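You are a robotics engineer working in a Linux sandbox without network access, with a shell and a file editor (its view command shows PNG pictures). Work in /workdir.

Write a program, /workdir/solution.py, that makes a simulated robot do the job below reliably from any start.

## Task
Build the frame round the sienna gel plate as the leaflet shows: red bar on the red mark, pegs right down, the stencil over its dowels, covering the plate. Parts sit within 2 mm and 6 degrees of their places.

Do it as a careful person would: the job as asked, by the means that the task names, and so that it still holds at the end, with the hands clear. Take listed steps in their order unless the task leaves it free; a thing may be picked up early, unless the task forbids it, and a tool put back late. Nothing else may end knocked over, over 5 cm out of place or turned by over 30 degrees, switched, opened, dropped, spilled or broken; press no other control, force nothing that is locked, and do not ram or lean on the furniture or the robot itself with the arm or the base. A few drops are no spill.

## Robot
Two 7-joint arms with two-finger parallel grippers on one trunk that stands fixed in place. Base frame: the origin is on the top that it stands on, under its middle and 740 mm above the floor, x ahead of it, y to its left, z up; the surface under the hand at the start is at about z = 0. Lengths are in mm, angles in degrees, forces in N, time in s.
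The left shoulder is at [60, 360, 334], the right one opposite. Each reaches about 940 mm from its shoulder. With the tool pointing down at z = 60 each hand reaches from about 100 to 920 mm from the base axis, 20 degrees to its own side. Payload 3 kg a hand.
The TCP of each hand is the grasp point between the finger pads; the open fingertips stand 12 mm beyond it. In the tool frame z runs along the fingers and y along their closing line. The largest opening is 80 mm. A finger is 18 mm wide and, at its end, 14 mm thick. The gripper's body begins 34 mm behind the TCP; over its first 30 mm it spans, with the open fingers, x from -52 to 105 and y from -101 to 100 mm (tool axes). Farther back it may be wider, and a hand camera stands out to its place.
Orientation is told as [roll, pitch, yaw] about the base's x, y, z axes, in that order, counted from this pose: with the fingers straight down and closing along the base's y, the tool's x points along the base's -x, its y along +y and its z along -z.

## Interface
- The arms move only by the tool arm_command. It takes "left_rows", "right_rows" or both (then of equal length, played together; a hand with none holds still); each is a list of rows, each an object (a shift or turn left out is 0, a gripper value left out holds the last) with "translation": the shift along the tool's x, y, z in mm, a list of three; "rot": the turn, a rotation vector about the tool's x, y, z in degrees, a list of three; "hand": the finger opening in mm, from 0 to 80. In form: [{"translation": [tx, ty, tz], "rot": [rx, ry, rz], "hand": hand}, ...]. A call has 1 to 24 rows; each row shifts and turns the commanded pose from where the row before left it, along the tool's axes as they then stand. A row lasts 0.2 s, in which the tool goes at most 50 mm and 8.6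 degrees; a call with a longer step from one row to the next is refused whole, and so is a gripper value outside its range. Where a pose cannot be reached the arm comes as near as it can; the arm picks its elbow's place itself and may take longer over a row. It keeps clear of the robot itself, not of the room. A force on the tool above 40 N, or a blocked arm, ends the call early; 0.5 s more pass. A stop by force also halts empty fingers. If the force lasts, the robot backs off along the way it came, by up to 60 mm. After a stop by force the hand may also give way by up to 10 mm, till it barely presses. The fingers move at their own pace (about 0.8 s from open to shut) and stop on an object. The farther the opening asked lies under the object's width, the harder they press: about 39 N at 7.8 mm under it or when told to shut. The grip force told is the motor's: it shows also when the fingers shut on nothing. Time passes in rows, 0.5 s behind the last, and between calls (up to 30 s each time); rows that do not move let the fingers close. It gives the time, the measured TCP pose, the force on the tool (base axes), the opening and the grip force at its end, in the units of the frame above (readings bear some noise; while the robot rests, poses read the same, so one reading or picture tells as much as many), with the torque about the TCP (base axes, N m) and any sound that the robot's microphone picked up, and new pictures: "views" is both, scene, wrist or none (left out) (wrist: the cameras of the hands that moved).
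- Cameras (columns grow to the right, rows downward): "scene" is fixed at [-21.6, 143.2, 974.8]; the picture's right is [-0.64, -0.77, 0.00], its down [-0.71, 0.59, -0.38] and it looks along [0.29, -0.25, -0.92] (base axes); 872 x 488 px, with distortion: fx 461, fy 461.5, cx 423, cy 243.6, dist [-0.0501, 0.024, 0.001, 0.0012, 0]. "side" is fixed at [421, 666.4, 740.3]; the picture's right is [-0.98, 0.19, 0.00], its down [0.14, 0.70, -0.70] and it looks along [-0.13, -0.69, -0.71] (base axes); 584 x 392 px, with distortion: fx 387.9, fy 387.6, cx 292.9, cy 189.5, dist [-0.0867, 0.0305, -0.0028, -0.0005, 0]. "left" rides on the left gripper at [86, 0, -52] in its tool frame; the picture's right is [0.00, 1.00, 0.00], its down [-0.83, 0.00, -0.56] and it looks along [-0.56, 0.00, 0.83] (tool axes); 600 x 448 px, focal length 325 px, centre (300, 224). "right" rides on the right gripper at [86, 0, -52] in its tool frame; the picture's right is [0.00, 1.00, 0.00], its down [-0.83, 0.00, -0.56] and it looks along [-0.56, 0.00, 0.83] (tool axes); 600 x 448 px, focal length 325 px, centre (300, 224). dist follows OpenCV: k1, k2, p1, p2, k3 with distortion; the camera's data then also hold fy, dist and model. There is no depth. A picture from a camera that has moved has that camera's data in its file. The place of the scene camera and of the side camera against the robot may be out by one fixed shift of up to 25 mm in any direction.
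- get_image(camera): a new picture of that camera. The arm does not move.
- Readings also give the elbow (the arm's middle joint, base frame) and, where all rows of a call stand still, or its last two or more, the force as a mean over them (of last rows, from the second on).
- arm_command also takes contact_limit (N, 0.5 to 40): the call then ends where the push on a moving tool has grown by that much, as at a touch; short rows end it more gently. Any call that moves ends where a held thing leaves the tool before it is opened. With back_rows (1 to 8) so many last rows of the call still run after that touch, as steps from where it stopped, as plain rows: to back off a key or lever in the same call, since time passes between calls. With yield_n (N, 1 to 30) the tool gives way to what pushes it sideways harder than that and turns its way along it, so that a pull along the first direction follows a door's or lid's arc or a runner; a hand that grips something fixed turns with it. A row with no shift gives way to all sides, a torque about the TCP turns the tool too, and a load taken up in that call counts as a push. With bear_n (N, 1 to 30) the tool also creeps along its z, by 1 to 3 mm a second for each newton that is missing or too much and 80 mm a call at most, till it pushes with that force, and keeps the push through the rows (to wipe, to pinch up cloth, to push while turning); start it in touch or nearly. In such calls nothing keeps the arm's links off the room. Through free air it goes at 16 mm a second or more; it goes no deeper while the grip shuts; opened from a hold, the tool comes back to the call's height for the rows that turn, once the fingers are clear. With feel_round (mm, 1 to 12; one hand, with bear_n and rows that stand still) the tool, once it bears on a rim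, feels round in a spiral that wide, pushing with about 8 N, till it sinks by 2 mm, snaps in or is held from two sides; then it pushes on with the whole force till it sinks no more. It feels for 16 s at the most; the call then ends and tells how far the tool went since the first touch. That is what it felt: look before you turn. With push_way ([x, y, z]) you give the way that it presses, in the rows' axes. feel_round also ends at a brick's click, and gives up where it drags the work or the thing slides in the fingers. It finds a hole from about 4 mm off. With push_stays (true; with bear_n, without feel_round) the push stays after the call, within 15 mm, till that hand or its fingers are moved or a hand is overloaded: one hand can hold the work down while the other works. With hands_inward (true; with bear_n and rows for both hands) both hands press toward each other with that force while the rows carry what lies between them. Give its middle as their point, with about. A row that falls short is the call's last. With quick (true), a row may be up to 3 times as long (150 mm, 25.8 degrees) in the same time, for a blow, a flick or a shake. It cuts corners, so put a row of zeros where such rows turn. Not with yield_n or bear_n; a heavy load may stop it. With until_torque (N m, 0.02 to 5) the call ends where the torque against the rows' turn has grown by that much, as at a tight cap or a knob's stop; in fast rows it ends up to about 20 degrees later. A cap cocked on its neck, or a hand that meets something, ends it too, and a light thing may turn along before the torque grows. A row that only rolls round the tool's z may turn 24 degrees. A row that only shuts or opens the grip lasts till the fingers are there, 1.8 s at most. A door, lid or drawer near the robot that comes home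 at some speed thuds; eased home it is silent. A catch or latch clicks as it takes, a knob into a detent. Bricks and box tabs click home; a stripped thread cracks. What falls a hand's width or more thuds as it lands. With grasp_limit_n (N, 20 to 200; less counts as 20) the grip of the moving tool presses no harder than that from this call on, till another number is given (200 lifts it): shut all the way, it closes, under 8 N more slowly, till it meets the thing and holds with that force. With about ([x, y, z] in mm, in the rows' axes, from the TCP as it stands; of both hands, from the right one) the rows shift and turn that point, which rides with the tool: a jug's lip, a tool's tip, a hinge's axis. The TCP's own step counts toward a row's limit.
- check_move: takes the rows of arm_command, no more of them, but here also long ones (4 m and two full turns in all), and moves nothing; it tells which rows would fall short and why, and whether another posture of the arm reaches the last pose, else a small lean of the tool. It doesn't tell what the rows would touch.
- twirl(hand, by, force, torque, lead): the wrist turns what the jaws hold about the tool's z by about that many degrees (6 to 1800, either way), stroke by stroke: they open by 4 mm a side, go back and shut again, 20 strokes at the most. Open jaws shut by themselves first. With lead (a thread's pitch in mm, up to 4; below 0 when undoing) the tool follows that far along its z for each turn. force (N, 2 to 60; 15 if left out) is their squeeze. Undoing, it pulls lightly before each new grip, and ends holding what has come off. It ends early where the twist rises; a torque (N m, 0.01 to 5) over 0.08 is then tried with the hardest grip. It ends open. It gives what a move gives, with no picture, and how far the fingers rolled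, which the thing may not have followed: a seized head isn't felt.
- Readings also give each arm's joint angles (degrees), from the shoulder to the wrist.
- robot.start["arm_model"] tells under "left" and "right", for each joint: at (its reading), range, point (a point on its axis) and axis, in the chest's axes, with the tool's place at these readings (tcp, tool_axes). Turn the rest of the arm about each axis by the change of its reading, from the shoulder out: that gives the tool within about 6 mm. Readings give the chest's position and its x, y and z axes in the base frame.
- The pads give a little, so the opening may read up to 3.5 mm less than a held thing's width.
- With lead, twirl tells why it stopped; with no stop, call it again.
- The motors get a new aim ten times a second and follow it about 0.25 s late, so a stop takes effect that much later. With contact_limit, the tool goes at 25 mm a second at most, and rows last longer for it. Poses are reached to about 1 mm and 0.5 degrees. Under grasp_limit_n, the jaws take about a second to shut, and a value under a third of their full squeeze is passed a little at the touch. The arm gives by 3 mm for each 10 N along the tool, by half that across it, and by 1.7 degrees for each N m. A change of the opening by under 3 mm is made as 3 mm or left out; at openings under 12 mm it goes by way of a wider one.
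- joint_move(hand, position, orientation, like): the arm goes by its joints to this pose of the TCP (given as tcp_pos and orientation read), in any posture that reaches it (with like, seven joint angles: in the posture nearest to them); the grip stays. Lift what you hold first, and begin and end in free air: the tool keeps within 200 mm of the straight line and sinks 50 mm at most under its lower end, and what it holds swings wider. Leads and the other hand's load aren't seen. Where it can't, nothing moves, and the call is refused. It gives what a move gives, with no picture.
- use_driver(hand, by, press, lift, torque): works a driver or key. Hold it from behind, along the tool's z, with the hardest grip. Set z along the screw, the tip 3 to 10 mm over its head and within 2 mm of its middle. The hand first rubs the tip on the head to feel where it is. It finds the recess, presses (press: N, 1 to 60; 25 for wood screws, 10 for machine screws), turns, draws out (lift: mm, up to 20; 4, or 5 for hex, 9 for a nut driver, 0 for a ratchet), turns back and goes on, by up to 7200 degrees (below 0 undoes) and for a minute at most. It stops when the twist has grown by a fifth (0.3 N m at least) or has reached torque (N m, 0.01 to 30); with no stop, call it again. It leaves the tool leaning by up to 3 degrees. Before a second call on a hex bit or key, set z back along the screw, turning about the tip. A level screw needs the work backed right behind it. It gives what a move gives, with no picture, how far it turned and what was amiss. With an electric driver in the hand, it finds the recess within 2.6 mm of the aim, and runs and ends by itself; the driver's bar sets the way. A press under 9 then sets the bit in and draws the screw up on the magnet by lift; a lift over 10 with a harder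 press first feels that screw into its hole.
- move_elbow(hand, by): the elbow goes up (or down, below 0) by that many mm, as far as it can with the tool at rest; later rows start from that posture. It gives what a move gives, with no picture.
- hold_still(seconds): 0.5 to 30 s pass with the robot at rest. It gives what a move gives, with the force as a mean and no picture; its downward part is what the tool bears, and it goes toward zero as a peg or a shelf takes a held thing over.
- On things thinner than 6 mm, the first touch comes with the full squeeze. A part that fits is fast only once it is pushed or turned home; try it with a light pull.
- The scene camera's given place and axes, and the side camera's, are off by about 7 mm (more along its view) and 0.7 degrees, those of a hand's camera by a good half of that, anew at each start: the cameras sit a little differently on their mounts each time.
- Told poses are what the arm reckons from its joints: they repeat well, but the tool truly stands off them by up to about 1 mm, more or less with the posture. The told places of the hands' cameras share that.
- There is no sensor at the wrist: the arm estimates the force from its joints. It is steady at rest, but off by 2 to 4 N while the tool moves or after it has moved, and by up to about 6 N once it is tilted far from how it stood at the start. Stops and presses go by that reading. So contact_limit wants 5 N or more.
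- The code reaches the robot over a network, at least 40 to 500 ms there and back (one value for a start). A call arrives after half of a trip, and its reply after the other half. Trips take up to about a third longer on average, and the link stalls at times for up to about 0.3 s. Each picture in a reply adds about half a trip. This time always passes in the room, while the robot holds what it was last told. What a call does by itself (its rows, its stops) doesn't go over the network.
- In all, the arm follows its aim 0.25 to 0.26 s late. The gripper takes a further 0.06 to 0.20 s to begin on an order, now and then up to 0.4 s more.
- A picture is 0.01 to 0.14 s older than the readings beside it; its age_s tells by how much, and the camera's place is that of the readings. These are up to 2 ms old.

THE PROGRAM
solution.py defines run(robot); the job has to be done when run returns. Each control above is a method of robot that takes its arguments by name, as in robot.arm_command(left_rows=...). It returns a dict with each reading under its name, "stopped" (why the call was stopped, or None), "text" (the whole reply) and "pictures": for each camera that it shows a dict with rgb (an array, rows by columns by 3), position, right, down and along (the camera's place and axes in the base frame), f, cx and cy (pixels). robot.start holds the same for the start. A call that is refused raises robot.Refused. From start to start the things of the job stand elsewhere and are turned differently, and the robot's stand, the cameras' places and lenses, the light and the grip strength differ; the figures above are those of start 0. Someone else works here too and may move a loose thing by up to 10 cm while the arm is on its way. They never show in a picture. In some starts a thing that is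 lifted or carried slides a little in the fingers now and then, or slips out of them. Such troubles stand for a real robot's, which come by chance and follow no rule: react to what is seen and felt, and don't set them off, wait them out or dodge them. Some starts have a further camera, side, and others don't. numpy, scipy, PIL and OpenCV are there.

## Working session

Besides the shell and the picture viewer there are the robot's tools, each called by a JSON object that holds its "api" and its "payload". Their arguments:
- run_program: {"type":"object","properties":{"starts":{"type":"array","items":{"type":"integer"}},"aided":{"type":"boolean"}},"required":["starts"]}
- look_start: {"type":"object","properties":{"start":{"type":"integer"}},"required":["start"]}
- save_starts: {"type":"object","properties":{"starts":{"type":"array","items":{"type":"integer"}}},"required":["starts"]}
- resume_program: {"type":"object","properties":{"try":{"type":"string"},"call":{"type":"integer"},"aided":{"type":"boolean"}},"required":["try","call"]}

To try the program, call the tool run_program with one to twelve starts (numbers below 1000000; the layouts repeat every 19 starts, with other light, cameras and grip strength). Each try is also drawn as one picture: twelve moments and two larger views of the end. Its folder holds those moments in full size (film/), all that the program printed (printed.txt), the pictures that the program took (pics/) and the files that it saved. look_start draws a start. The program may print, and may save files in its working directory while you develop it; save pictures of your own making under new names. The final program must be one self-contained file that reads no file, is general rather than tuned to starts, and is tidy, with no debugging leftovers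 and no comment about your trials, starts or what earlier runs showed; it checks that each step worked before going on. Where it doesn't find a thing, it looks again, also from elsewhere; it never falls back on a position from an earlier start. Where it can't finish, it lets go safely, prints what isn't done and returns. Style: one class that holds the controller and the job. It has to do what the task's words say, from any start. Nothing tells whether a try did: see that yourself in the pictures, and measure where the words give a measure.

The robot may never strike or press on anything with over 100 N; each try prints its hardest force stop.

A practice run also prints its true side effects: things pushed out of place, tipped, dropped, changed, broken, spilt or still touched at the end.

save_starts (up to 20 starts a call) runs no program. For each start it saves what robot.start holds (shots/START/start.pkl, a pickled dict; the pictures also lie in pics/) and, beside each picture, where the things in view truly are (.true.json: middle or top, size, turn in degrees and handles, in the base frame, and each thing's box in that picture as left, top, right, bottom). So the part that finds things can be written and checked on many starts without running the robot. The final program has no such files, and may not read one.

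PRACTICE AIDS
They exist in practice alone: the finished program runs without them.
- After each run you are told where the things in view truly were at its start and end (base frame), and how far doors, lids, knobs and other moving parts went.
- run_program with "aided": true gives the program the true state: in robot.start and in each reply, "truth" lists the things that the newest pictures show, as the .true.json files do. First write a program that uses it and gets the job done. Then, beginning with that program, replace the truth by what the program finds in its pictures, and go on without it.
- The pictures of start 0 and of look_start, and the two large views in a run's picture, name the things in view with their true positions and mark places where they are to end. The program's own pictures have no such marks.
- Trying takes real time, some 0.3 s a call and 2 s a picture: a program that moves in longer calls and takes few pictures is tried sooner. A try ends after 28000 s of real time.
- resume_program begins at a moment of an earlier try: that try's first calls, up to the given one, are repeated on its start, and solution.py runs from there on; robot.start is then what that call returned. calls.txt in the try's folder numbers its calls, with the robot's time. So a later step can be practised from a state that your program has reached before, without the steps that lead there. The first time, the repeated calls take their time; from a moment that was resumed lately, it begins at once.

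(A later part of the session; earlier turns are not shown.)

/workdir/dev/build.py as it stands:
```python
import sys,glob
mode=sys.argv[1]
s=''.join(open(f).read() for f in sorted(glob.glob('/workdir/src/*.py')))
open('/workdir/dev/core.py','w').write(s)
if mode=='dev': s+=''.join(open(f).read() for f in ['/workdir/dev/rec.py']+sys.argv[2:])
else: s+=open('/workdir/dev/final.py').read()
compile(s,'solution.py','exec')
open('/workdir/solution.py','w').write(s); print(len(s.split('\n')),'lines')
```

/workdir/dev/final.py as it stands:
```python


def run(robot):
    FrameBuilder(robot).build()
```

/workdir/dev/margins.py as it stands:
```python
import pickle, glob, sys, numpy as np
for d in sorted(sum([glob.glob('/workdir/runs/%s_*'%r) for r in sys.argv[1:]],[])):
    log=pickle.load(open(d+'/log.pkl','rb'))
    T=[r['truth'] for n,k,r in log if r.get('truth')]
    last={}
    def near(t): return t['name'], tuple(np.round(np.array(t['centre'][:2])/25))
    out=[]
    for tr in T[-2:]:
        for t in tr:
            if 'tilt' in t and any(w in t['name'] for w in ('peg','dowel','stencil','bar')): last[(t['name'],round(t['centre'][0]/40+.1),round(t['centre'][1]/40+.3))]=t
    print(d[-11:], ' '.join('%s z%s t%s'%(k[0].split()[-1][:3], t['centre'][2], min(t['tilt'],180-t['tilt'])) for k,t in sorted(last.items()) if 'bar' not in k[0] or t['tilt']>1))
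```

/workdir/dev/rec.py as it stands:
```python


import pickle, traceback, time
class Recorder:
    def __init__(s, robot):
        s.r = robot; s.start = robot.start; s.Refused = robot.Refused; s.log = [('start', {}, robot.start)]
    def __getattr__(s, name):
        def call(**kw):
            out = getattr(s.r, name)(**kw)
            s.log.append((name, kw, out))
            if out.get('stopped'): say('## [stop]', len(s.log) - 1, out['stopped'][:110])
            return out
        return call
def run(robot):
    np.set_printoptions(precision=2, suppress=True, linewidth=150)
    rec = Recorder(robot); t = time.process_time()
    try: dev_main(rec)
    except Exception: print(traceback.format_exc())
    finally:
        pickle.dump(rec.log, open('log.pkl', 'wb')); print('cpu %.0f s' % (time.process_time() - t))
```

{"api": "run_program", "payload": {"starts": [44,46,47,48,49,50,51,52,53,54,56,64], "aided": true}}

```text
start 44: the program ran to its end; ended at 694 s after 393 calls; force stops 0; side effects: none; picture: runs/042_start44/film.png
truly, at the start (base frame, mm): dark side bar middle [383.0, 203.0, 22.0], turned 91.0 degrees; dark side bar middle [385.0, -167.0, 22.0], turned -92.0 degrees; pale front bar middle [385.0, -227.0, 20.0], turned 1.0 degrees; red back bar middle [385.0, -287.0, 20.0], turned -1.0 degrees; yellow peg middle [245.0, -167.0, 30.0], turned -90.0 degrees; yellow peg middle [245.0, -217.0, 30.0], turned -90.0 degrees; yellow peg middle [245.0, -267.0, 30.0], turned -90.0 degrees; yellow peg middle [245.0, -317.0, 30.0], turned -90.0 degrees; register dowel middle [263.0, 212.0, 30.0], turned 85.0 degrees; register dowel middle [245.0, 258.0, 30.0], turned -90.0 degrees; framed pebble stencil middle [397.0, 323.0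, 19.0], turned 148.0 degrees; frame leaflet middle [620.0, 8.0, 133.0], turned -90.0 degrees; frame project board middle [355.0, 8.0, 16.0], turned -90.0 degrees; gel plate base middle [320.0, 8.0, 26.0], turned -90.0 degrees; teal t-shirt middle [329.0, -496.0, 32.0], its own corners (two of the hem, then the upper outer ends) [[242.0, -503.0, 2.0], [314.0, -491.0, 1.0], [374.0, -594.0, 1.0], [270.0, -420.0, 1.0]], the middle of its top edge [416.0, -519.0, 2.0], 21% lying open
truly, at the end (base frame, mm): dark side bar middle [319.0, 99.0, 31.0], turned 90.0 degrees; dark side bar middle [319.0, -81.0, 31.0], turned -90.0 degrees; pale front bar middle [255.0, 9.0, 32.0], turned 90.0 degrees; red back bar middle [383.0, 9.0, 32.0], turned 90.0 degrees; yellow peg middle [383.0, 99.0, 34.0], turned -90.0 degrees; yellow peg middle [255.0, -81.0, 34.0], turned -90.0 degrees; yellow peg middle [255.0, 99.0, 34.0], turned -75.0 degrees; yellow peg middle [383.0, -81.0, 34.0], turned -91.0 degrees; register dowel middle [383.0, -31.0, 42.0], turned 89.0 degrees; register dowel middle [383.0, 49.0, 42.0], turned -89.0 degrees; framed pebble stencil middle [336.0, 8.0, 47.0], turned -90.0 degrees; teal t-shirt middle [329.0, -496.0, 32.0], its own corners (two of the hem, then the upper outer ends) [[242.0, -503.0, 2.0], [314.0, -491.0, 1.0], [374.0, -594.0, 1.0], [270.0, -420.0, 1.0]], the middle of its top edge [416.0, -519.0, 2.0], 21% lying open; spotted cloth middle [332.0, 521.0, 15.0], its own corners [[468.0, 591.0, 1.0], [253.0, 601.0, 1.0], [205.0, 443.0, 1.0], [448.0, 453.0, 2.0]], 38% lying open
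Fitting a side bar: stopped in row 4 (left hand): the force on the tool changed by as much as was as
Fitting a side bar: the side bar is not where it was seen
The frame is built.
cpu 40 s

start 46: the program ran to its end; ended at 751 s after 411 calls; force stops 0; side effects: none; picture: runs/042_start46/film.png
truly, at the start (base frame, mm): dark side bar middle [381.0, 170.0, 22.0], turned -85.0 degrees; dark side bar middle [385.0, -167.0, 22.0], turned -92.0 degrees; pale front bar middle [385.0, -227.0, 20.0], turned 1.0 degrees; red back bar middle [401.0, -292.0, 20.0], turned 15.0 degrees; yellow peg middle [245.0, -167.0, 30.0], turned -90.0 degrees; yellow peg middle [245.0, -217.0, 30.0], turned -90.0 degrees; yellow peg middle [245.0, -267.0, 30.0], turned -90.0 degrees; yellow peg middle [245.0, -317.0, 30.0], turned -90.0 degrees; register dowel middle [158.0, 142.0, 18.0], turned -83.0 degrees; register dowel middle [188.0, 283.0, 18.0], turned 80.0 degrees; framed pebble stencil middle [356.0, 312.0, 19.0], turned -148.0 degrees; frame leaflet middle [620.0, 8.0, 133.0], turned -90.0 degrees; frame project board middle [355.0, 8.0, 16.0], turned -90.0 degrees; gel plate base middle [320.0, 8.0, 26.0], turned -90.0 degrees; teal t-shirt middle [329.0, -496.0, 32.0], its own corners (two of the hem, then the upper outer ends) [[242.0, -503.0, 2.0], [314.0, -491.0, 1.0], [374.0, -594.0, 1.0], [270.0, -420.0, 1.0]], the middle of its top edge [416.0, -519.0, 2.0], 21% lying open
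truly, at the end (base frame, mm): dark side bar middle [320.0, 98.0, 31.0], turned -90.0 degrees; dark side bar middle [320.0, -82.0, 31.0], turned -90.0 degrees; pale front bar middle [256.0, 8.0, 32.0], turned 90.0 degrees; red back bar middle [384.0, 8.0, 32.0], turned 90.0 degrees; yellow peg middle [384.0, 98.0, 34.0], turned -90.0 degrees; yellow peg middle [256.0, -83.0, 34.0], turned -90.0 degrees; yellow peg middle [256.0, 97.0, 34.0], turned -76.0 degrees; yellow peg middle [385.0, -82.0, 34.0], turned -90.0 degrees; register dowel middle [385.0, -32.0, 42.0], turned -83.0 degrees; register dowel middle [384.0, 47.0, 42.0], turned 79.0 degrees; framed pebble stencil middle [338.0, 7.0, 47.0], turned -90.0 degrees; teal t-shirt middle [329.0, -496.0, 32.0], its own corners (two of the hem, then the upper outer ends) [[242.0, -503.0, 2.0], [314.0, -491.0, 1.0], [374.0, -594.0, 1.0], [270.0, -420.0, 1.0]], the middle of its top edge [416.0, -519.0, 2.0], 21% lying open; spotted cloth middle [332.0, 521.0, 15.0], its own corners [[468.0, 591.0, 1.0], [253.0, 601.0, 1.0], [205.0, 443.0, 1.0], [448.0, 453.0, 2.0]], 38% lying open
Fitting a side bar: stopped in row 4 (right hand): the arm was blocked (forearm on something outside
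The frame is built.
cpu 33 s

start 47: the program ran to its end; ended at 710 s after 412 calls; force stops 0; side effects: none; picture: runs/042_start47/film.png
truly, at the start (base frame, mm): dark side bar middle [385.0, 183.0, 22.0], turned -88.0 degrees; dark side bar middle [385.0, -167.0, 22.0], turned -92.0 degrees; pale front bar middle [385.0, -227.0, 20.0], turned 1.0 degrees; red back bar middle [385.0, -287.0, 20.0], turned -1.0 degrees; yellow peg middle [245.0, -167.0, 30.0], turned -90.0 degrees; yellow peg middle [245.0, -217.0, 30.0], turned -90.0 degrees; yellow peg middle [245.0, -267.0, 30.0], turned -90.0 degrees; yellow peg middle [245.0, -317.0, 30.0], turned -90.0 degrees; register dowel middle [195.0, 173.0, 18.0], turned -33.0 degrees; register dowel middle [289.0, 298.0, 30.0], turned 103.0 degrees; framed pebble stencil middle [413.0, 316.0, 19.0], turned -159.0 degrees; frame leaflet middle [620.0, 8.0, 133.0], turned -90.0 degrees; gel plate base middle [320.0, 8.0, 26.0], turned -90.0 degrees; frame project board middle [355.0, 8.0, 16.0], turned -90.0 degrees; spotted cloth middle [332.0, 521.0, 15.0], its own corners [[468.0, 591.0, 1.0], [253.0, 601.0, 1.0], [205.0, 443.0, 1.0], [448.0, 453.0, 2.0]], 38% lying open
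truly, at the end (base frame, mm): dark side bar middle [319.0, 98.0, 31.0], turned -90.0 degrees; dark side bar middle [319.0, -82.0, 31.0], turned -90.0 degrees; pale front bar middle [255.0, 8.0, 32.0], turned 90.0 degrees; red back bar middle [383.0, 8.0, 32.0], turned 90.0 degrees; yellow peg middle [383.0, 98.0, 34.0], turned -90.0 degrees; yellow peg middle [255.0, -82.0, 34.0], turned -90.0 degrees; yellow peg middle [255.0, 98.0, 34.0], turned -91.0 degrees; yellow peg middle [384.0, -82.0, 34.0], turned -90.0 degrees; register dowel middle [383.0, -32.0, 42.0], turned -33.0 degrees; register dowel middle [383.0, 48.0, 42.0], turned 103.0 degrees; framed pebble stencil middle [335.0, 8.0, 47.0], turned -90.0 degrees; teal t-shirt middle [329.0, -496.0, 32.0], its own corners (two of the hem, then the upper outer ends) [[242.0, -503.0, 2.0], [314.0, -491.0, 1.0], [374.0, -594.0, 1.0], [270.0, -420.0, 1.0]], the middle of its top edge [416.0, -519.0, 2.0], 21% lying open; spotted cloth middle [332.0, 521.0, 15.0], its own corners [[468.0, 591.0, 1.0], [253.0, 601.0, 1.0], [205.0, 443.0, 1.0], [448.0, 453.0, 2.0]], 38% lying open
The frame is built.
cpu 32 s

start 48: the program ran to its end; ended at 779 s after 378 calls; force stops 0; side effects: none; picture: runs/042_start48/film.png
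truly, at the start (base frame, mm): dark side bar middle [367.0, 210.0, 22.0], turned 93.0 degrees; dark side bar middle [385.0, -167.0, 22.0], turned -92.0 degrees; pale front bar middle [385.0, -227.0, 20.0], turned 1.0 degrees; red back bar middle [419.0, -301.0, 20.0], turned -171.0 degrees; yellow peg middle [245.0, -167.0, 30.0], turned -90.0 degrees; yellow peg middle [245.0, -217.0, 30.0], turned -90.0 degrees; yellow peg middle [245.0, -267.0, 30.0], turned -90.0 degrees; yellow peg middle [245.0, -317.0, 30.0], turned -90.0 degrees; register dowel middle [171.0, 174.0, 18.0], turned 99.0 degrees; register dowel middle [167.0, 273.0, 18.0], turned 1.0 degrees; framed pebble stencil middle [408.0, 346.0, 27.0], turned -11.0 degrees; frame leaflet middle [620.0, 8.0, 133.0], turned -90.0 degrees; frame project board middle [355.0, 8.0, 16.0], turned -90.0 degrees; gel plate base middle [320.0, 8.0, 26.0], turned -90.0 degrees; spotted cloth middle [332.0, 521.0, 15.0], its own corners [[468.0, 591.0, 1.0], [253.0, 601.0, 1.0], [205.0, 443.0, 1.0], [448.0, 453.0, 2.0]], 38% lying open
truly, at the end (base frame, mm): dark side bar middle [319.0, 97.0, 31.0], turned 90.0 degrees; dark side bar middle [319.0, -83.0, 31.0], turned -90.0 degrees; pale front bar middle [256.0, 7.0, 32.0], turned 90.0 degrees; red back bar middle [383.0, 7.0, 32.0], turned -90.0 degrees; yellow peg middle [383.0, 98.0, 34.0], turned -90.0 degrees; yellow peg middle [255.0, -83.0, 34.0], turned -91.0 degrees; yellow peg middle [256.0, 97.0, 34.0], turned -91.0 degrees; yellow peg middle [383.0, -82.0, 34.0], turned -90.0 degrees; register dowel middle [383.0, -33.0, 42.0], turned 99.0 degrees; register dowel middle [384.0, 47.0, 42.0], turned 1.0 degrees; framed pebble stencil middle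 [336.0, 7.0, 47.0], turned -90.0 degrees; teal t-shirt middle [329.0, -496.0, 32.0], its own corners (two of the hem, then the upper outer ends) [[241.0, -504.0, 2.0], [314.0, -491.0, 1.0], [374.0, -594.0, 1.0], [270.0, -420.0, 1.0]], the middle of its top edge [416.0, -519.0, 2.0], 21% lying open; spotted cloth middle [332.0, 521.0, 15.0], its own corners [[468.0, 591.0, 1.0], [253.0, 601.0, 1.0], [205.0, 443.0, 1.0], [448.0, 453.0, 2.0]], 38% lying open
The frame is built.
cpu 29 s

start 49: the program ran to its end; ended at 797 s after 408 calls; force stops 0; side effects: none; picture: runs/042_start49/film.png
truly, at the start (base frame, mm): dark side bar middle [385.0, 183.0, 22.0], turned -88.0 degrees; dark side bar middle [403.0, -167.0, 22.0], turned 97.0 degrees; pale front bar middle [385.0, -227.0, 20.0], turned 1.0 degrees; red back bar middle [385.0, -287.0, 20.0], turned -1.0 degrees; yellow peg middle [245.0, -167.0, 30.0], turned -90.0 degrees; yellow peg middle [245.0, -217.0, 30.0], turned -90.0 degrees; yellow peg middle [245.0, -267.0, 30.0], turned -90.0 degrees; yellow peg middle [245.0, -317.0, 30.0], turned -90.0 degrees; register dowel middle [214.0, 154.0, 30.0], turned -22.0 degrees; register dowel middle [234.0, 292.0, 30.0], turned -59.0 degrees; framed pebble stencil middle [403.0, 301.0, 19.0], turned 99.0 degrees; frame leaflet middle [620.0, 8.0, 133.0], turned -90.0 degrees
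truly, at the end (base frame, mm): dark side bar middle [320.0, 97.0, 31.0], turned -90.0 degrees; dark side bar middle [320.0, -82.0, 31.0], turned 90.0 degrees; pale front bar middle [256.0, 8.0, 32.0], turned 90.0 degrees; red back bar middle [384.0, 7.0, 32.0], turned 90.0 degrees; yellow peg middle [384.0, 97.0, 34.0], turned -90.0 degrees; yellow peg middle [256.0, -83.0, 34.0], turned -89.0 degrees; yellow peg middle [256.0, 97.0, 34.0], turned -91.0 degrees; yellow peg middle [384.0, -83.0, 34.0], turned -90.0 degrees; register dowel middle [384.0, -33.0, 42.0], turned -21.0 degrees; register dowel middle [384.0, 47.0, 42.0], turned -58.0 degrees; framed pebble stencil middle [337.0, 7.0, 47.0], turned -90.0 degrees; teal t-shirt middle [329.0, -496.0, 32.0], its own corners (two of the hem, then the upper outer ends) [[241.0, -504.0, 2.0], [314.0, -491.0, 1.0], [374.0, -594.0, 1.0], [270.0, -420.0, 1.0]], the middle of its top edge [416.0, -519.0, 2.0], 21% lying open; spotted cloth middle [332.0, 521.0, 15.0], its own corners [[468.0, 591.0, 1.0], [253.0, 601.0, 1.0], [205.0, 443.0, 1.0], [448.0, 453.0, 2.0]], 38% lying open
Fitting a stencil: stopped in row 5 (right hand): the held thing left the tool; the commanded pose i
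The frame is built.
cpu 38 s

start 50: the program ran to its end; ended at 765 s after 390 calls; force stops 0; side effects: none; picture: runs/042_start50/film.png
truly, at the start (base frame, mm): dark side bar middle [385.0, 183.0, 22.0], turned -88.0 degrees; dark side bar middle [385.0, -167.0, 22.0], turned -92.0 degrees; pale front bar middle [385.0, -227.0, 20.0], turned 1.0 degrees; red back bar middle [385.0, -287.0, 20.0], turned -1.0 degrees; yellow peg middle [245.0, -167.0, 30.0], turned -90.0 degrees; yellow peg middle [245.0, -217.0, 30.0], turned -90.0 degrees; yellow peg middle [245.0, -267.0, 30.0], turned -90.0 degrees; yellow peg middle [245.0, -317.0, 30.0], turned -90.0 degrees; register dowel middle [284.0, 222.0, 30.0], turned -55.0 degrees; register dowel middle [240.0, 297.0, 30.0], turned -136.0 degrees; framed pebble stencil middle [424.0, 362.0, 22.0], turned 1.0 degrees; frame leaflet middle [620.0, 8.0, 133.0], turned -90.0 degrees; spotted cloth middle [332.0, 521.0, 15.0], its own corners [[468.0, 591.0, 1.0], [253.0, 601.0, 1.0], [205.0, 443.0, 1.0], [448.0, 453.0, 2.0]], 38% lying open; frame project board middle [355.0, 8.0, 16.0], turned -90.0 degrees
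truly, at the end (base frame, mm): dark side bar middle [320.0, 98.0, 31.0], turned -90.0 degrees; dark side bar middle [320.0, -82.0, 31.0], turned -90.0 degrees; pale front bar middle [256.0, 8.0, 32.0], turned 90.0 degrees; red back bar middle [384.0, 8.0, 32.0], turned 90.0 degrees; yellow peg middle [384.0, 98.0, 34.0], turned -90.0 degrees; yellow peg middle [255.0, -82.0, 34.0], turned -90.0 degrees; yellow peg middle [256.0, 98.0, 34.0], turned -90.0 degrees; yellow peg middle [383.0, -82.0, 34.0], turned -90.0 degrees; register dowel middle [384.0, -32.0, 42.0], turned -59.0 degrees; register dowel middle [384.0, 48.0, 42.0], turned -136.0 degrees; framed pebble stencil middle [337.0, 8.0, 47.0], turned -90.0 degrees; teal t-shirt middle [329.0, -496.0, 32.0], its own corners (two of the hem, then the upper outer ends) [[241.0, -504.0, 2.0], [314.0, -491.0, 1.0], [374.0, -594.0, 1.0], [270.0, -420.0, 1.0]], the middle of its top edge [416.0, -519.0, 2.0], 21% lying open; spotted cloth middle [332.0, 521.0, 15.0], its own corners [[468.0, 591.0, 1.0], [253.0, 601.0, 1.0], [205.0, 443.0, 1.0], [448.0, 448.0, 2.0]], 38% lying open
The frame is built.
cpu 30 s

start 51: the program ran to its end; ended at 777 s after 431 calls; force stops 1, the hardest at 41 N; side effects: none; picture: runs/042_start51/film.png
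truly, at the start (base frame, mm): dark side bar middle [385.0, 183.0, 22.0], turned -88.0 degrees; dark side bar middle [385.0, -167.0, 22.0], turned -92.0 degrees; pale front bar middle [385.0, -227.0, 20.0], turned 1.0 degrees; red back bar middle [385.0, -287.0, 20.0], turned -1.0 degrees; yellow peg middle [245.0, -167.0, 30.0], turned -90.0 degrees; yellow peg middle [245.0, -217.0, 30.0], turned -90.0 degrees; yellow peg middle [245.0, -267.0, 30.0], turned -90.0 degrees; yellow peg middle [245.0, -317.0, 30.0], turned -90.0 degrees; register dowel middle [148.0, 141.0, 18.0], turned -40.0 degrees; register dowel middle [198.0, 258.0, 18.0], turned -14.0 degrees; framed pebble stencil middle [415.0, 303.0, 19.0], turned -140.0 degrees; frame leaflet middle [620.0, 8.0, 133.0], turned -90.0 degrees; teal t-shirt middle [329.0, -496.0, 32.0], its own corners (two of the hem, then the upper outer ends) [[241.0, -504.0, 2.0], [314.0, -491.0, 1.0], [374.0, -594.0, 1.0], [270.0, -420.0, 1.0]], the middle of its top edge [416.0, -519.0, 2.0], 21% lying open; frame project board middle [355.0, 8.0, 16.0], turned -90.0 degrees; gel plate base middle [320.0, 8.0, 26.0], turned -90.0 degrees
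truly, at the end (base frame, mm): dark side bar middle [320.0, 97.0, 31.0], turned -90.0 degrees; dark side bar middle [320.0, -83.0, 31.0], turned -90.0 degrees; pale front bar middle [256.0, 7.0, 32.0], turned 90.0 degrees; red back bar middle [384.0, 7.0, 32.0], turned 90.0 degrees; yellow peg middle [384.0, 97.0, 34.0], turned -98.0 degrees; yellow peg middle [256.0, -83.0, 34.0], turned -90.0 degrees; yellow peg middle [256.0, 97.0, 34.0], turned -91.0 degrees; yellow peg middle [384.0, -83.0, 34.0], turned -90.0 degrees; register dowel middle [384.0, -33.0, 42.0], turned -40.0 degrees; register dowel middle [384.0, 47.0, 43.0], turned -12.0 degrees; framed pebble stencil middle [337.0, 7.0, 47.0], turned -90.0 degrees; teal t-shirt middle [329.0, -496.0, 32.0], its own corners (two of the hem, then the upper outer ends) [[241.0, -504.0, 2.0], [314.0, -491.0, 1.0], [374.0, -594.0, 1.0], [270.0, -420.0, 1.0]], the middle of its top edge [416.0, -519.0, 2.0], 21% lying open; spotted cloth middle [332.0, 521.0, 15.0], its own corners [[468.0, 591.0, 1.0], [253.0, 601.0, 1.0], [205.0, 443.0, 1.0], [448.0, 453.0, 2.0]], 38% lying open
The frame is built.
cpu 32 s

start 52: the program ran to its end; ended at 692 s after 394 calls; force stops 0; side effects: none; picture: runs/042_start52/film.png
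truly, at the start (base frame, mm): dark side bar middle [420.0, 118.0, 22.0], turned -96.0 degrees; dark side bar middle [385.0, -267.0, 22.0], turned -92.0 degrees; pale front bar middle [385.0, -327.0, 20.0], turned 1.0 degrees; red back bar middle [414.0, -418.0, 20.0], turned 161.0 degrees; yellow peg middle [245.0, -267.0, 30.0], turned -90.0 degrees; yellow peg middle [245.0, -317.0, 30.0], turned -90.0 degrees; yellow peg middle [245.0, -367.0, 30.0], turned -90.0 degrees; yellow peg middle [245.0, -417.0, 30.0], turned -90.0 degrees; register dowel middle [245.0, 98.0, 30.0], turned -90.0 degrees; register dowel middle [279.0, 202.0, 30.0], turned -7.0 degrees; framed pebble stencil middle [486.0, 219.0, 19.0], turned 94.0 degrees; frame leaflet middle [620.0, -92.0, 133.0], turned -90.0 degrees; teal t-shirt middle [329.0, -596.0, 32.0], its own corners (two of the hem, then the upper outer ends) [[242.0, -603.0, 2.0], [314.0, -591.0, 1.0], [374.0, -694.0, 1.0], [270.0, -520.0, 1.0]], the middle of its top edge [416.0, -619.0, 2.0], 21% lying open; frame project board middle [355.0, -92.0, 16.0], turned -90.0 degrees; gel plate base middle [320.0, -92.0, 26.0], turned -90.0 degrees
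truly, at the end (base frame, mm): dark side bar middle [319.0, -2.0, 31.0], turned -90.0 degrees; dark side bar middle [319.0, -182.0, 31.0], turned -90.0 degrees; pale front bar middle [256.0, -92.0, 32.0], turned 90.0 degrees; red back bar middle [383.0, -92.0, 32.0], turned -90.0 degrees; yellow peg middle [383.0, -2.0, 34.0], turned -90.0 degrees; yellow peg middle [255.0, -182.0, 34.0], turned -90.0 degrees; yellow peg middle [255.0, -2.0, 34.0], turned -105.0 degrees; yellow peg middle [383.0, -183.0, 34.0], turned -89.0 degrees; register dowel middle [383.0, -132.0, 42.0], turned -90.0 degrees; register dowel middle [383.0, -52.0, 42.0], turned -8.0 degrees; framed pebble stencil middle [336.0, -93.0, 47.0], turned -90.0 degrees; teal t-shirt middle [329.0, -596.0, 32.0], its own corners (two of the hem, then the upper outer ends) [[242.0, -603.0, 2.0], [314.0, -591.0, 1.0], [374.0, -694.0, 1.0], [270.0, -520.0, 1.0]], the middle of its top edge [416.0, -619.0, 2.0], 21% lying open; spotted cloth middle [332.0, 421.0, 15.0], its own corners [[468.0, 491.0, 1.0], [253.0, 501.0, 1.0], [205.0, 343.0, 1.0], [448.0, 353.0, 2.0]], 38% lying open
The frame is built.
cpu 35 s

start 53: the program ran to its end; ended at 949 s after 461 calls; force stops 0; side effects: none; picture: runs/042_start53/film.png
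truly, at the start (base frame, mm): dark side bar middle [385.0, 83.0, 22.0], turned -88.0 degrees; dark side bar middle [385.0, -267.0, 22.0], turned -92.0 degrees; pale front bar middle [385.0, -327.0, 20.0], turned 1.0 degrees; red back bar middle [385.0, -387.0, 20.0], turned -1.0 degrees; yellow peg middle [245.0, -267.0, 30.0], turned -90.0 degrees; yellow peg middle [245.0, -317.0, 30.0], turned -90.0 degrees; yellow peg middle [245.0, -367.0, 30.0], turned -90.0 degrees; yellow peg middle [258.0, -455.0, 30.0], turned 46.0 degrees; register dowel middle [177.0, 57.0, 18.0], turned 35.0 degrees; register dowel middle [170.0, 205.0, 18.0], turned 47.0 degrees; framed pebble stencil middle [404.0, 191.0, 19.0], turned -85.0 degrees; frame leaflet middle [620.0, -92.0, 133.0], turned -90.0 degrees; teal t-shirt middle [329.0, -596.0, 32.0], its own corners (two of the hem, then the upper outer ends) [[242.0, -603.0, 2.0], [314.0, -591.0, 1.0], [374.0, -694.0, 1.0], [270.0, -520.0, 1.0]], the middle of its top edge [416.0, -619.0, 2.0], 21% lying open; frame project board middle [355.0, -92.0, 16.0], turned -90.0 degrees; gel plate base middle [320.0, -92.0, 26.0], turned -90.0 degrees
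truly, at the end (base frame, mm): dark side bar middle [319.0, -3.0, 31.0], turned -90.0 degrees; dark side bar middle [320.0, -182.0, 31.0], turned -90.0 degrees; pale front bar middle [255.0, -93.0, 32.0], turned 90.0 degrees; red back bar middle [383.0, -93.0, 32.0], turned 90.0 degrees; yellow peg middle [384.0, -3.0, 34.0], turned -90.0 degrees; yellow peg middle [255.0, -182.0, 34.0], turned -91.0 degrees; yellow peg middle [255.0, -3.0, 34.0], turned -90.0 degrees; yellow peg middle [384.0, -183.0, 34.0], turned 45.0 degrees; register dowel middle [383.0, -133.0, 42.0], turned 36.0 degrees; register dowel middle [384.0, -53.0, 42.0], turned 47.0 degrees; framed pebble stencil middle [336.0, -93.0, 47.0], turned -90.0 degrees; teal t-shirt middle [329.0, -596.0, 32.0], its own corners (two of the hem, then the upper outer ends) [[242.0, -603.0, 2.0], [314.0, -591.0, 1.0], [374.0, -694.0, 1.0], [270.0, -520.0, 1.0]], the middle of its top edge [416.0, -619.0, 2.0], 21% lying open; spotted cloth middle [332.0, 421.0, 15.0], its own corners [[468.0, 491.0, 1.0], [253.0, 501.0, 1.0], [205.0, 343.0, 1.0], [448.0, 353.0, 2.0]], 38% lying open
Fitting a pale bar: stopped in row 7 (left hand): the held thing left the tool; the commanded pose i
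The frame is built.
cpu 56 s

start 54: the program ran to its end; ended at 1041 s after 608 calls; force stops 0; side effects: none; picture: runs/042_start54/film.png
truly, at the start (base frame, mm): dark side bar middle [385.0, 33.0, 22.0], turned -88.0 degrees; dark side bar middle [385.0, -317.0, 22.0], turned -92.0 degrees; pale front bar middle [385.0, -377.0, 20.0], turned 1.0 degrees; red back bar middle [385.0, -437.0, 20.0], turned -1.0 degrees; yellow peg middle [245.0, -317.0, 30.0], turned -90.0 degrees; yellow peg middle [245.0, -367.0, 30.0], turned -90.0 degrees; yellow peg middle [245.0, -417.0, 30.0], turned -90.0 degrees; yellow peg middle [245.0, -467.0, 30.0], turned -90.0 degrees; register dowel middle [154.0, 22.0, 18.0], turned 72.0 degrees; register dowel middle [279.0, 143.0, 30.0], turned 37.0 degrees; framed pebble stencil middle [438.0, 151.0, 19.0], turned 8.0 degrees; frame leaflet middle [620.0, -142.0, 133.0], turned -90.0 degrees; frame project board middle [355.0, -142.0, 16.0], turned -90.0 degrees; gel plate base middle [320.0, -142.0, 26.0], turned -90.0 degrees; teal t-shirt middle [329.0, -646.0, 32.0], its own corners (two of the hem, then the upper outer ends) [[242.0, -653.0, 2.0], [314.0, -641.0, 1.0], [374.0, -744.0, 1.0], [270.0, -570.0, 1.0]], the middle of its top edge [416.0, -669.0, 2.0], 21% lying open
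truly, at the end (base frame, mm): dark side bar middle [319.0, -53.0, 31.0], turned -90.0 degrees; dark side bar middle [319.0, -233.0, 31.0], turned -90.0 degrees; pale front bar middle [255.0, -143.0, 32.0], turned 90.0 degrees; red back bar middle [383.0, -143.0, 32.0], turned 90.0 degrees; yellow peg middle [383.0, -233.0, 34.0], turned -72.0 degrees; yellow peg middle [383.0, -53.0, 34.0], turned -90.0 degrees; yellow peg middle [255.0, -233.0, 34.0], turned -90.0 degrees; yellow peg middle [255.0, -53.0, 34.0], turned -174.0 degrees; register dowel middle [383.0, -183.0, 42.0], turned 59.0 degrees; register dowel middle [383.0, -103.0, 42.0], turned 37.0 degrees; framed pebble stencil middle [335.0, -143.0, 47.0], turned -90.0 degrees; teal t-shirt middle [329.0, -646.0, 32.0], its own corners (two of the hem, then the upper outer ends) [[242.0, -653.0, 2.0], [314.0, -641.0, 1.0], [374.0, -744.0, 1.0], [270.0, -570.0, 1.0]], the middle of its top edge [416.0, -669.0, 2.0], 21% lying open; spotted cloth middle [332.0, 371.0, 15.0], its own corners [[468.0, 441.0, 1.0], [253.0, 451.0, 1.0], [205.0, 293.0, 1.0], [448.0, 303.0, 2.0]], 38% lying open
Fitting a red bar: stopped in row 3 (right hand): the force on the tool changed by as much as was as
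Fitting a red bar: the red bar is not where it was seen
Fitting a peg: the peg is not seen in the fingers
Fitting a peg: the peg is not where it was seen
Fitting a peg: the peg is not seen in its place
Fitting a peg: the peg rests otherwise than it seemed
Fitting a peg: the peg is not seen in the fingers
The frame is built.
cpu 42 s

start 56: the program ran to its end; ended at 933 s after 501 calls; force stops 0; side effects: none; picture: runs/042_start56/film.png
truly, at the start (base frame, mm): dark side bar middle [385.0, 183.0, 22.0], turned -88.0 degrees; dark side bar middle [385.0, -167.0, 22.0], turned -92.0 degrees; pale front bar middle [385.0, -227.0, 20.0], turned 1.0 degrees; red back bar middle [431.0, -327.0, 20.0], turned 7.0 degrees; yellow peg middle [245.0, -167.0, 30.0], turned -90.0 degrees; yellow peg middle [245.0, -217.0, 30.0], turned -90.0 degrees; yellow peg middle [245.0, -267.0, 30.0], turned -90.0 degrees; yellow peg middle [245.0, -317.0, 30.0], turned -90.0 degrees; register dowel middle [254.0, 163.0, 30.0], turned 104.0 degrees; register dowel middle [185.0, 268.0, 6.0], turned -89.0 degrees; framed pebble stencil middle [393.0, 297.0, 19.0], turned -89.0 degrees; frame leaflet middle [620.0, 8.0, 133.0], turned -90.0 degrees; spotted cloth middle [332.0, 521.0, 15.0], its own corners [[468.0, 591.0, 1.0], [253.0, 601.0, 1.0], [205.0, 443.0, 1.0], [448.0, 453.0, 2.0]], 38% lying open
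truly, at the end (base frame, mm): dark side bar middle [319.0, 98.0, 31.0], turned -90.0 degrees; dark side bar middle [320.0, -82.0, 31.0], turned -90.0 degrees; pale front bar middle [256.0, 8.0, 32.0], turned 90.0 degrees; red back bar middle [383.0, 8.0, 32.0], turned 90.0 degrees; yellow peg middle [383.0, 98.0, 34.0], turned -90.0 degrees; yellow peg middle [255.0, -82.0, 34.0], turned -90.0 degrees; yellow peg middle [256.0, 98.0, 34.0], turned -90.0 degrees; yellow peg middle [384.0, -82.0, 34.0], turned -87.0 degrees; register dowel middle [383.0, -32.0, 42.0], turned 103.0 degrees; register dowel middle [383.0, 48.0, 42.0], turned 170.0 degrees; framed pebble stencil middle [336.0, 8.0, 47.0], turned -89.0 degrees; teal t-shirt middle [329.0, -496.0, 32.0], its own corners (two of the hem, then the upper outer ends) [[242.0, -503.0, 2.0], [314.0, -491.0, 1.0], [374.0, -594.0, 1.0], [270.0, -420.0, 1.0]], the middle of its top edge [416.0, -519.0, 2.0], 21% lying open; spotted cloth middle [332.0, 521.0, 15.0], its own corners [[468.0, 591.0, 1.0], [253.0, 601.0, 1.0], [205.0, 443.0, 1.0], [448.0, 453.0, 2.0]], 38% lying open
Fitting a peg: the peg is not where it was seen
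Fitting a dowel: the dowel rests otherwise than it seemed
The frame is built.
cpu 33 s

start 64: the program ran to its end; ended at 955 s after 433 calls; force stops 0; side effects: none; picture: runs/042_start64/film.png
truly, at the start (base frame, mm): dark side bar middle [370.0, 174.0, 22.0], turned -94.0 degrees; dark side bar middle [385.0, -167.0, 22.0], turned -92.0 degrees; pale front bar middle [385.0, -227.0, 20.0], turned 1.0 degrees; red back bar middle [385.0, -287.0, 20.0], turned -1.0 degrees; yellow peg middle [245.0, -167.0, 30.0], turned -90.0 degrees; yellow peg middle [245.0, -217.0, 30.0], turned -90.0 degrees; yellow peg middle [245.0, -267.0, 30.0], turned -90.0 degrees; yellow peg middle [245.0, -317.0, 30.0], turned -90.0 degrees; register dowel middle [187.0, 173.0, 6.0], turned -92.0 degrees; register dowel middle [187.0, 294.0, 18.0], turned -29.0 degrees; framed pebble stencil middle [393.0, 297.0, 19.0], turned -89.0 degrees; frame leaflet middle [620.0, 8.0, 133.0], turned -90.0 degrees; gel plate base middle [320.0, 8.0, 26.0], turned -90.0 degrees; frame project board middle [355.0, 8.0, 16.0], turned -90.0 degrees; teal t-shirt middle [329.0, -496.0, 32.0], its own corners (two of the hem, then the upper outer ends) [[241.0, -504.0, 2.0], [314.0, -491.0, 1.0], [374.0, -594.0, 1.0], [270.0, -420.0, 1.0]], the middle of its top edge [416.0, -519.0, 2.0], 21% lying open; spotted cloth middle [332.0, 521.0, 15.0], its own corners [[468.0, 591.0, 1.0], [253.0, 601.0, 1.0], [205.0, 443.0, 1.0], [448.0, 453.0, 2.0]], 38% lying open
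truly, at the end (base frame, mm): dark side bar middle [320.0, 98.0, 31.0], turned -90.0 degrees; dark side bar middle [320.0, -82.0, 31.0], turned -90.0 degrees; pale front bar middle [256.0, 8.0, 32.0], turned 90.0 degrees; red back bar middle [383.0, 8.0, 32.0], turned 90.0 degrees; yellow peg middle [384.0, 98.0, 34.0], turned -93.0 degrees; yellow peg middle [256.0, -82.0, 34.0], turned -90.0 degrees; yellow peg middle [256.0, 98.0, 34.0], turned -76.0 degrees; yellow peg middle [384.0, -82.0, 34.0], turned -90.0 degrees; register dowel middle [383.0, 48.0, 42.0], turned 34.0 degrees; register dowel middle [383.0, -32.0, 42.0], turned -29.0 degrees; framed pebble stencil middle [336.0, 8.0, 47.0], turned -90.0 degrees; teal t-shirt middle [329.0, -496.0, 32.0], its own corners (two of the hem, then the upper outer ends) [[241.0, -504.0, 2.0], [314.0, -491.0, 1.0], [374.0, -594.0, 1.0], [270.0, -420.0, 1.0]], the middle of its top edge [416.0, -519.0, 2.0], 21% lying open; spotted cloth middle [332.0, 521.0, 15.0], its own corners [[468.0, 591.0, 1.0], [253.0, 601.0, 1.0], [205.0, 443.0, 1.0], [448.0, 453.0, 2.0]], 38% lying open
Fitting a peg: stopped in row 13 (left hand): the held thing left the tool; the commanded pose is no
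The frame is built.
cpu 64 s
```

```bash
cd /workdir; rm -rf dev/src_039; cp -r src dev/src_042; python dev/build.py final; cp solution.py dev/final_042.py; python dev/margins.py 042; for s in 46 51; do echo == $s; grep -v note_parts runs/042_start$s/trace.txt | grep -B5 -A4 'blocked\|stop\].*40\|stop\].*force on' | cut -c1-210; done
```

```text
1412 lines
042_start44 ste z47.0 t0 dow z42.0 t1 dow z42.0 t1 peg z34.0 t0 peg z34.0 t0 peg z34.0 t1 peg z34.0 t1
042_start46 ste z47.0 t0 dow z42.0 t0 dow z42.0 t1 peg z34.0 t0 peg z34.0 t1 peg z34.0 t3 peg z34.0 t0
042_start47 ste z47.0 t0 dow z42.0 t1 dow z42.0 t0 peg z34.0 t1 peg z34.0 t0 peg z34.0 t0 peg z34.0 t1
042_start48 ste z47.0 t0 dow z42.0 t0 dow z42.0 t0 peg z34.0 t0 peg z34.0 t0 peg z34.0 t0 peg z34.0 t0
042_start49 ste z47.0 t0 dow z42.0 t1 dow z42.0 t0 peg z34.0 t1 peg z34.0 t0 peg z34.0 t0 peg z34.0 t0
042_start50 ste z47.0 t0 dow z42.0 t1 dow z42.0 t0 peg z34.0 t1 peg z34.0 t0 peg z34.0 t1 peg z34.0 t0
042_start51 ste z47.0 t0 dow z42.0 t0 dow z43.0 t0 peg z34.0 t1 peg z34.0 t3 peg z34.0 t0 peg z34.0 t1
042_start52 ste z47.0 t0 dow z42.0 t0 dow z42.0 t0 peg z34.0 t1 peg z34.0 t0 peg z34.0 t0 peg z34.0 t0
042_start53 ste z47.0 t0 dow z42.0 t0 dow z42.0 t0 peg z34.0 t1 peg z34.0 t0 peg z34.0 t0 peg z34.0 t1
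042_start54 ste z47.0 t0 dow z42.0 t0 dow z42.0 t0 peg z34.0 t0 peg z34.0 t0 peg z34.0 t1 peg z34.0 t1
042_start56 ste z47.0 t0 dow z42.0 t0 dow z42.0 t1 peg z34.0 t0 peg z34.0 t1 peg z34.0 t0 peg z34.0 t0
042_start64 ste z47.0 t0 dow z42.0 t0 dow z42.0 t0 peg z34.0 t0 peg z34.0 t2 peg z34.0 t0 peg z34.0 t0
== 46
  27   66s look_again: side bar (384.9 -167.0 21.7|z -0.00 -0.00 1.00|x178) q0.64 ERR[-0.1 -0.0 -0.3] t0/0
  28   68s grasp: left w19.2 f24 held (0.2 0.0 14.6|z -0.00 0.00 -1.00|x180)
  32   74s fit_load: side bar held (0.5 -0.0 14.7|z -0.00 0.00 -1.00|x-0) w19.2 ERR[0.2 -0.3 -0.5] t0/1
  41   96s measure: side bar err mean [-0.2 0.5 -0.1] max 0.7 base [320.0 8.5 24.3] ERR[-0.2 0.0 -0.3] t0/0
  44  101s plan: side bar (380.6 168.9 22.4|z 0.00 0.00 1.00|x5) -> right cost 1.5 open 38 grip (380.6 168.9 38.9|z -0.00 -0.00 -1.00|x5) put (319.9 98.5 47.3|z -0.00 0.00 -1.00|x0)
## [stop] 45 stopped in row 4 (right hand): the arm was blocked (forearm on something outside); the commanded pose is now t
## Fitting a side bar: stopped in row 4 (right hand): the arm was blocked (forearm on something outside); the commanded pose is now the measured one
  45  103s recover: done
  46  103s plan: side bar (380.6 168.9 22.4|z 0.00 0.00 1.00|x5) -> right cost 1.8 open 38 grip (380.6 168.9 38.9|z -0.00 -0.00 -1.00|x-175) put (319.9 98.5 47.3|z -0.00 0.00 -1.00|x-180)
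  48  111s look_again: side bar (380.7 170.4 22.2|z 0.00 0.00 1.00|x5) q0.80 ERR[-0.3 0.4 0.2] t0/0
  51  117s look_again: side bar (380.7 170.0 21.8|z 0.00 0.00 1.00|x5) q0.68 ERR[-0.3 -0.0 -0.2] t0/0
== 51
 141  288s push_down: short 21.2 off [0.5 -1.2 21.5] !!
 156  323s push_down: short 9.3 off [0.3 -1.6 10.2] !!
## [stop] 157 stopped in row 3 (left hand): it sank and bears again, or is held from two sides; the commanded pose is now th
 167  352s push_down: short 6.1 off [0.1 0.0 6.2] !!
 172  362s measure: peg err mean [-0.1 -1.7 10.3] max 10.7 base [319.4 8.0 23.6] ERR[0.5 1.9 -7.7] t3/10 !! !!
## [stop] 183 stopped in row 4 (left hand): the force on the tool passed its limit at 41 N (the readings are from after the 
 194  395s push_down: short 0.8 off [0.6 0.3 0.8]
 198  403s measure: peg err mean [-0.2 -1.1 -0.2] max 1.2 base [319.6 7.4 23.8] ERR[-0.4 -0.5 -1.0] t2/2
 199  403s plan: peg (245.4 -217.2 29.5|z -0.00 0.00 1.00|x0) -> left cost 0.0 open 34 grip (245.4 -217.2 49.8|z 0.00 0.00 -1.00|x60) put (255.5 -82.5 53.5|z -0.00 0.00 -1.00|x60)
 201  410s look_again: peg (245.0 -216.0 29.5|z 0.00 0.00 1.00|x0) q0.77 ERR[-0.0 1.0 -0.5] t0/0
```

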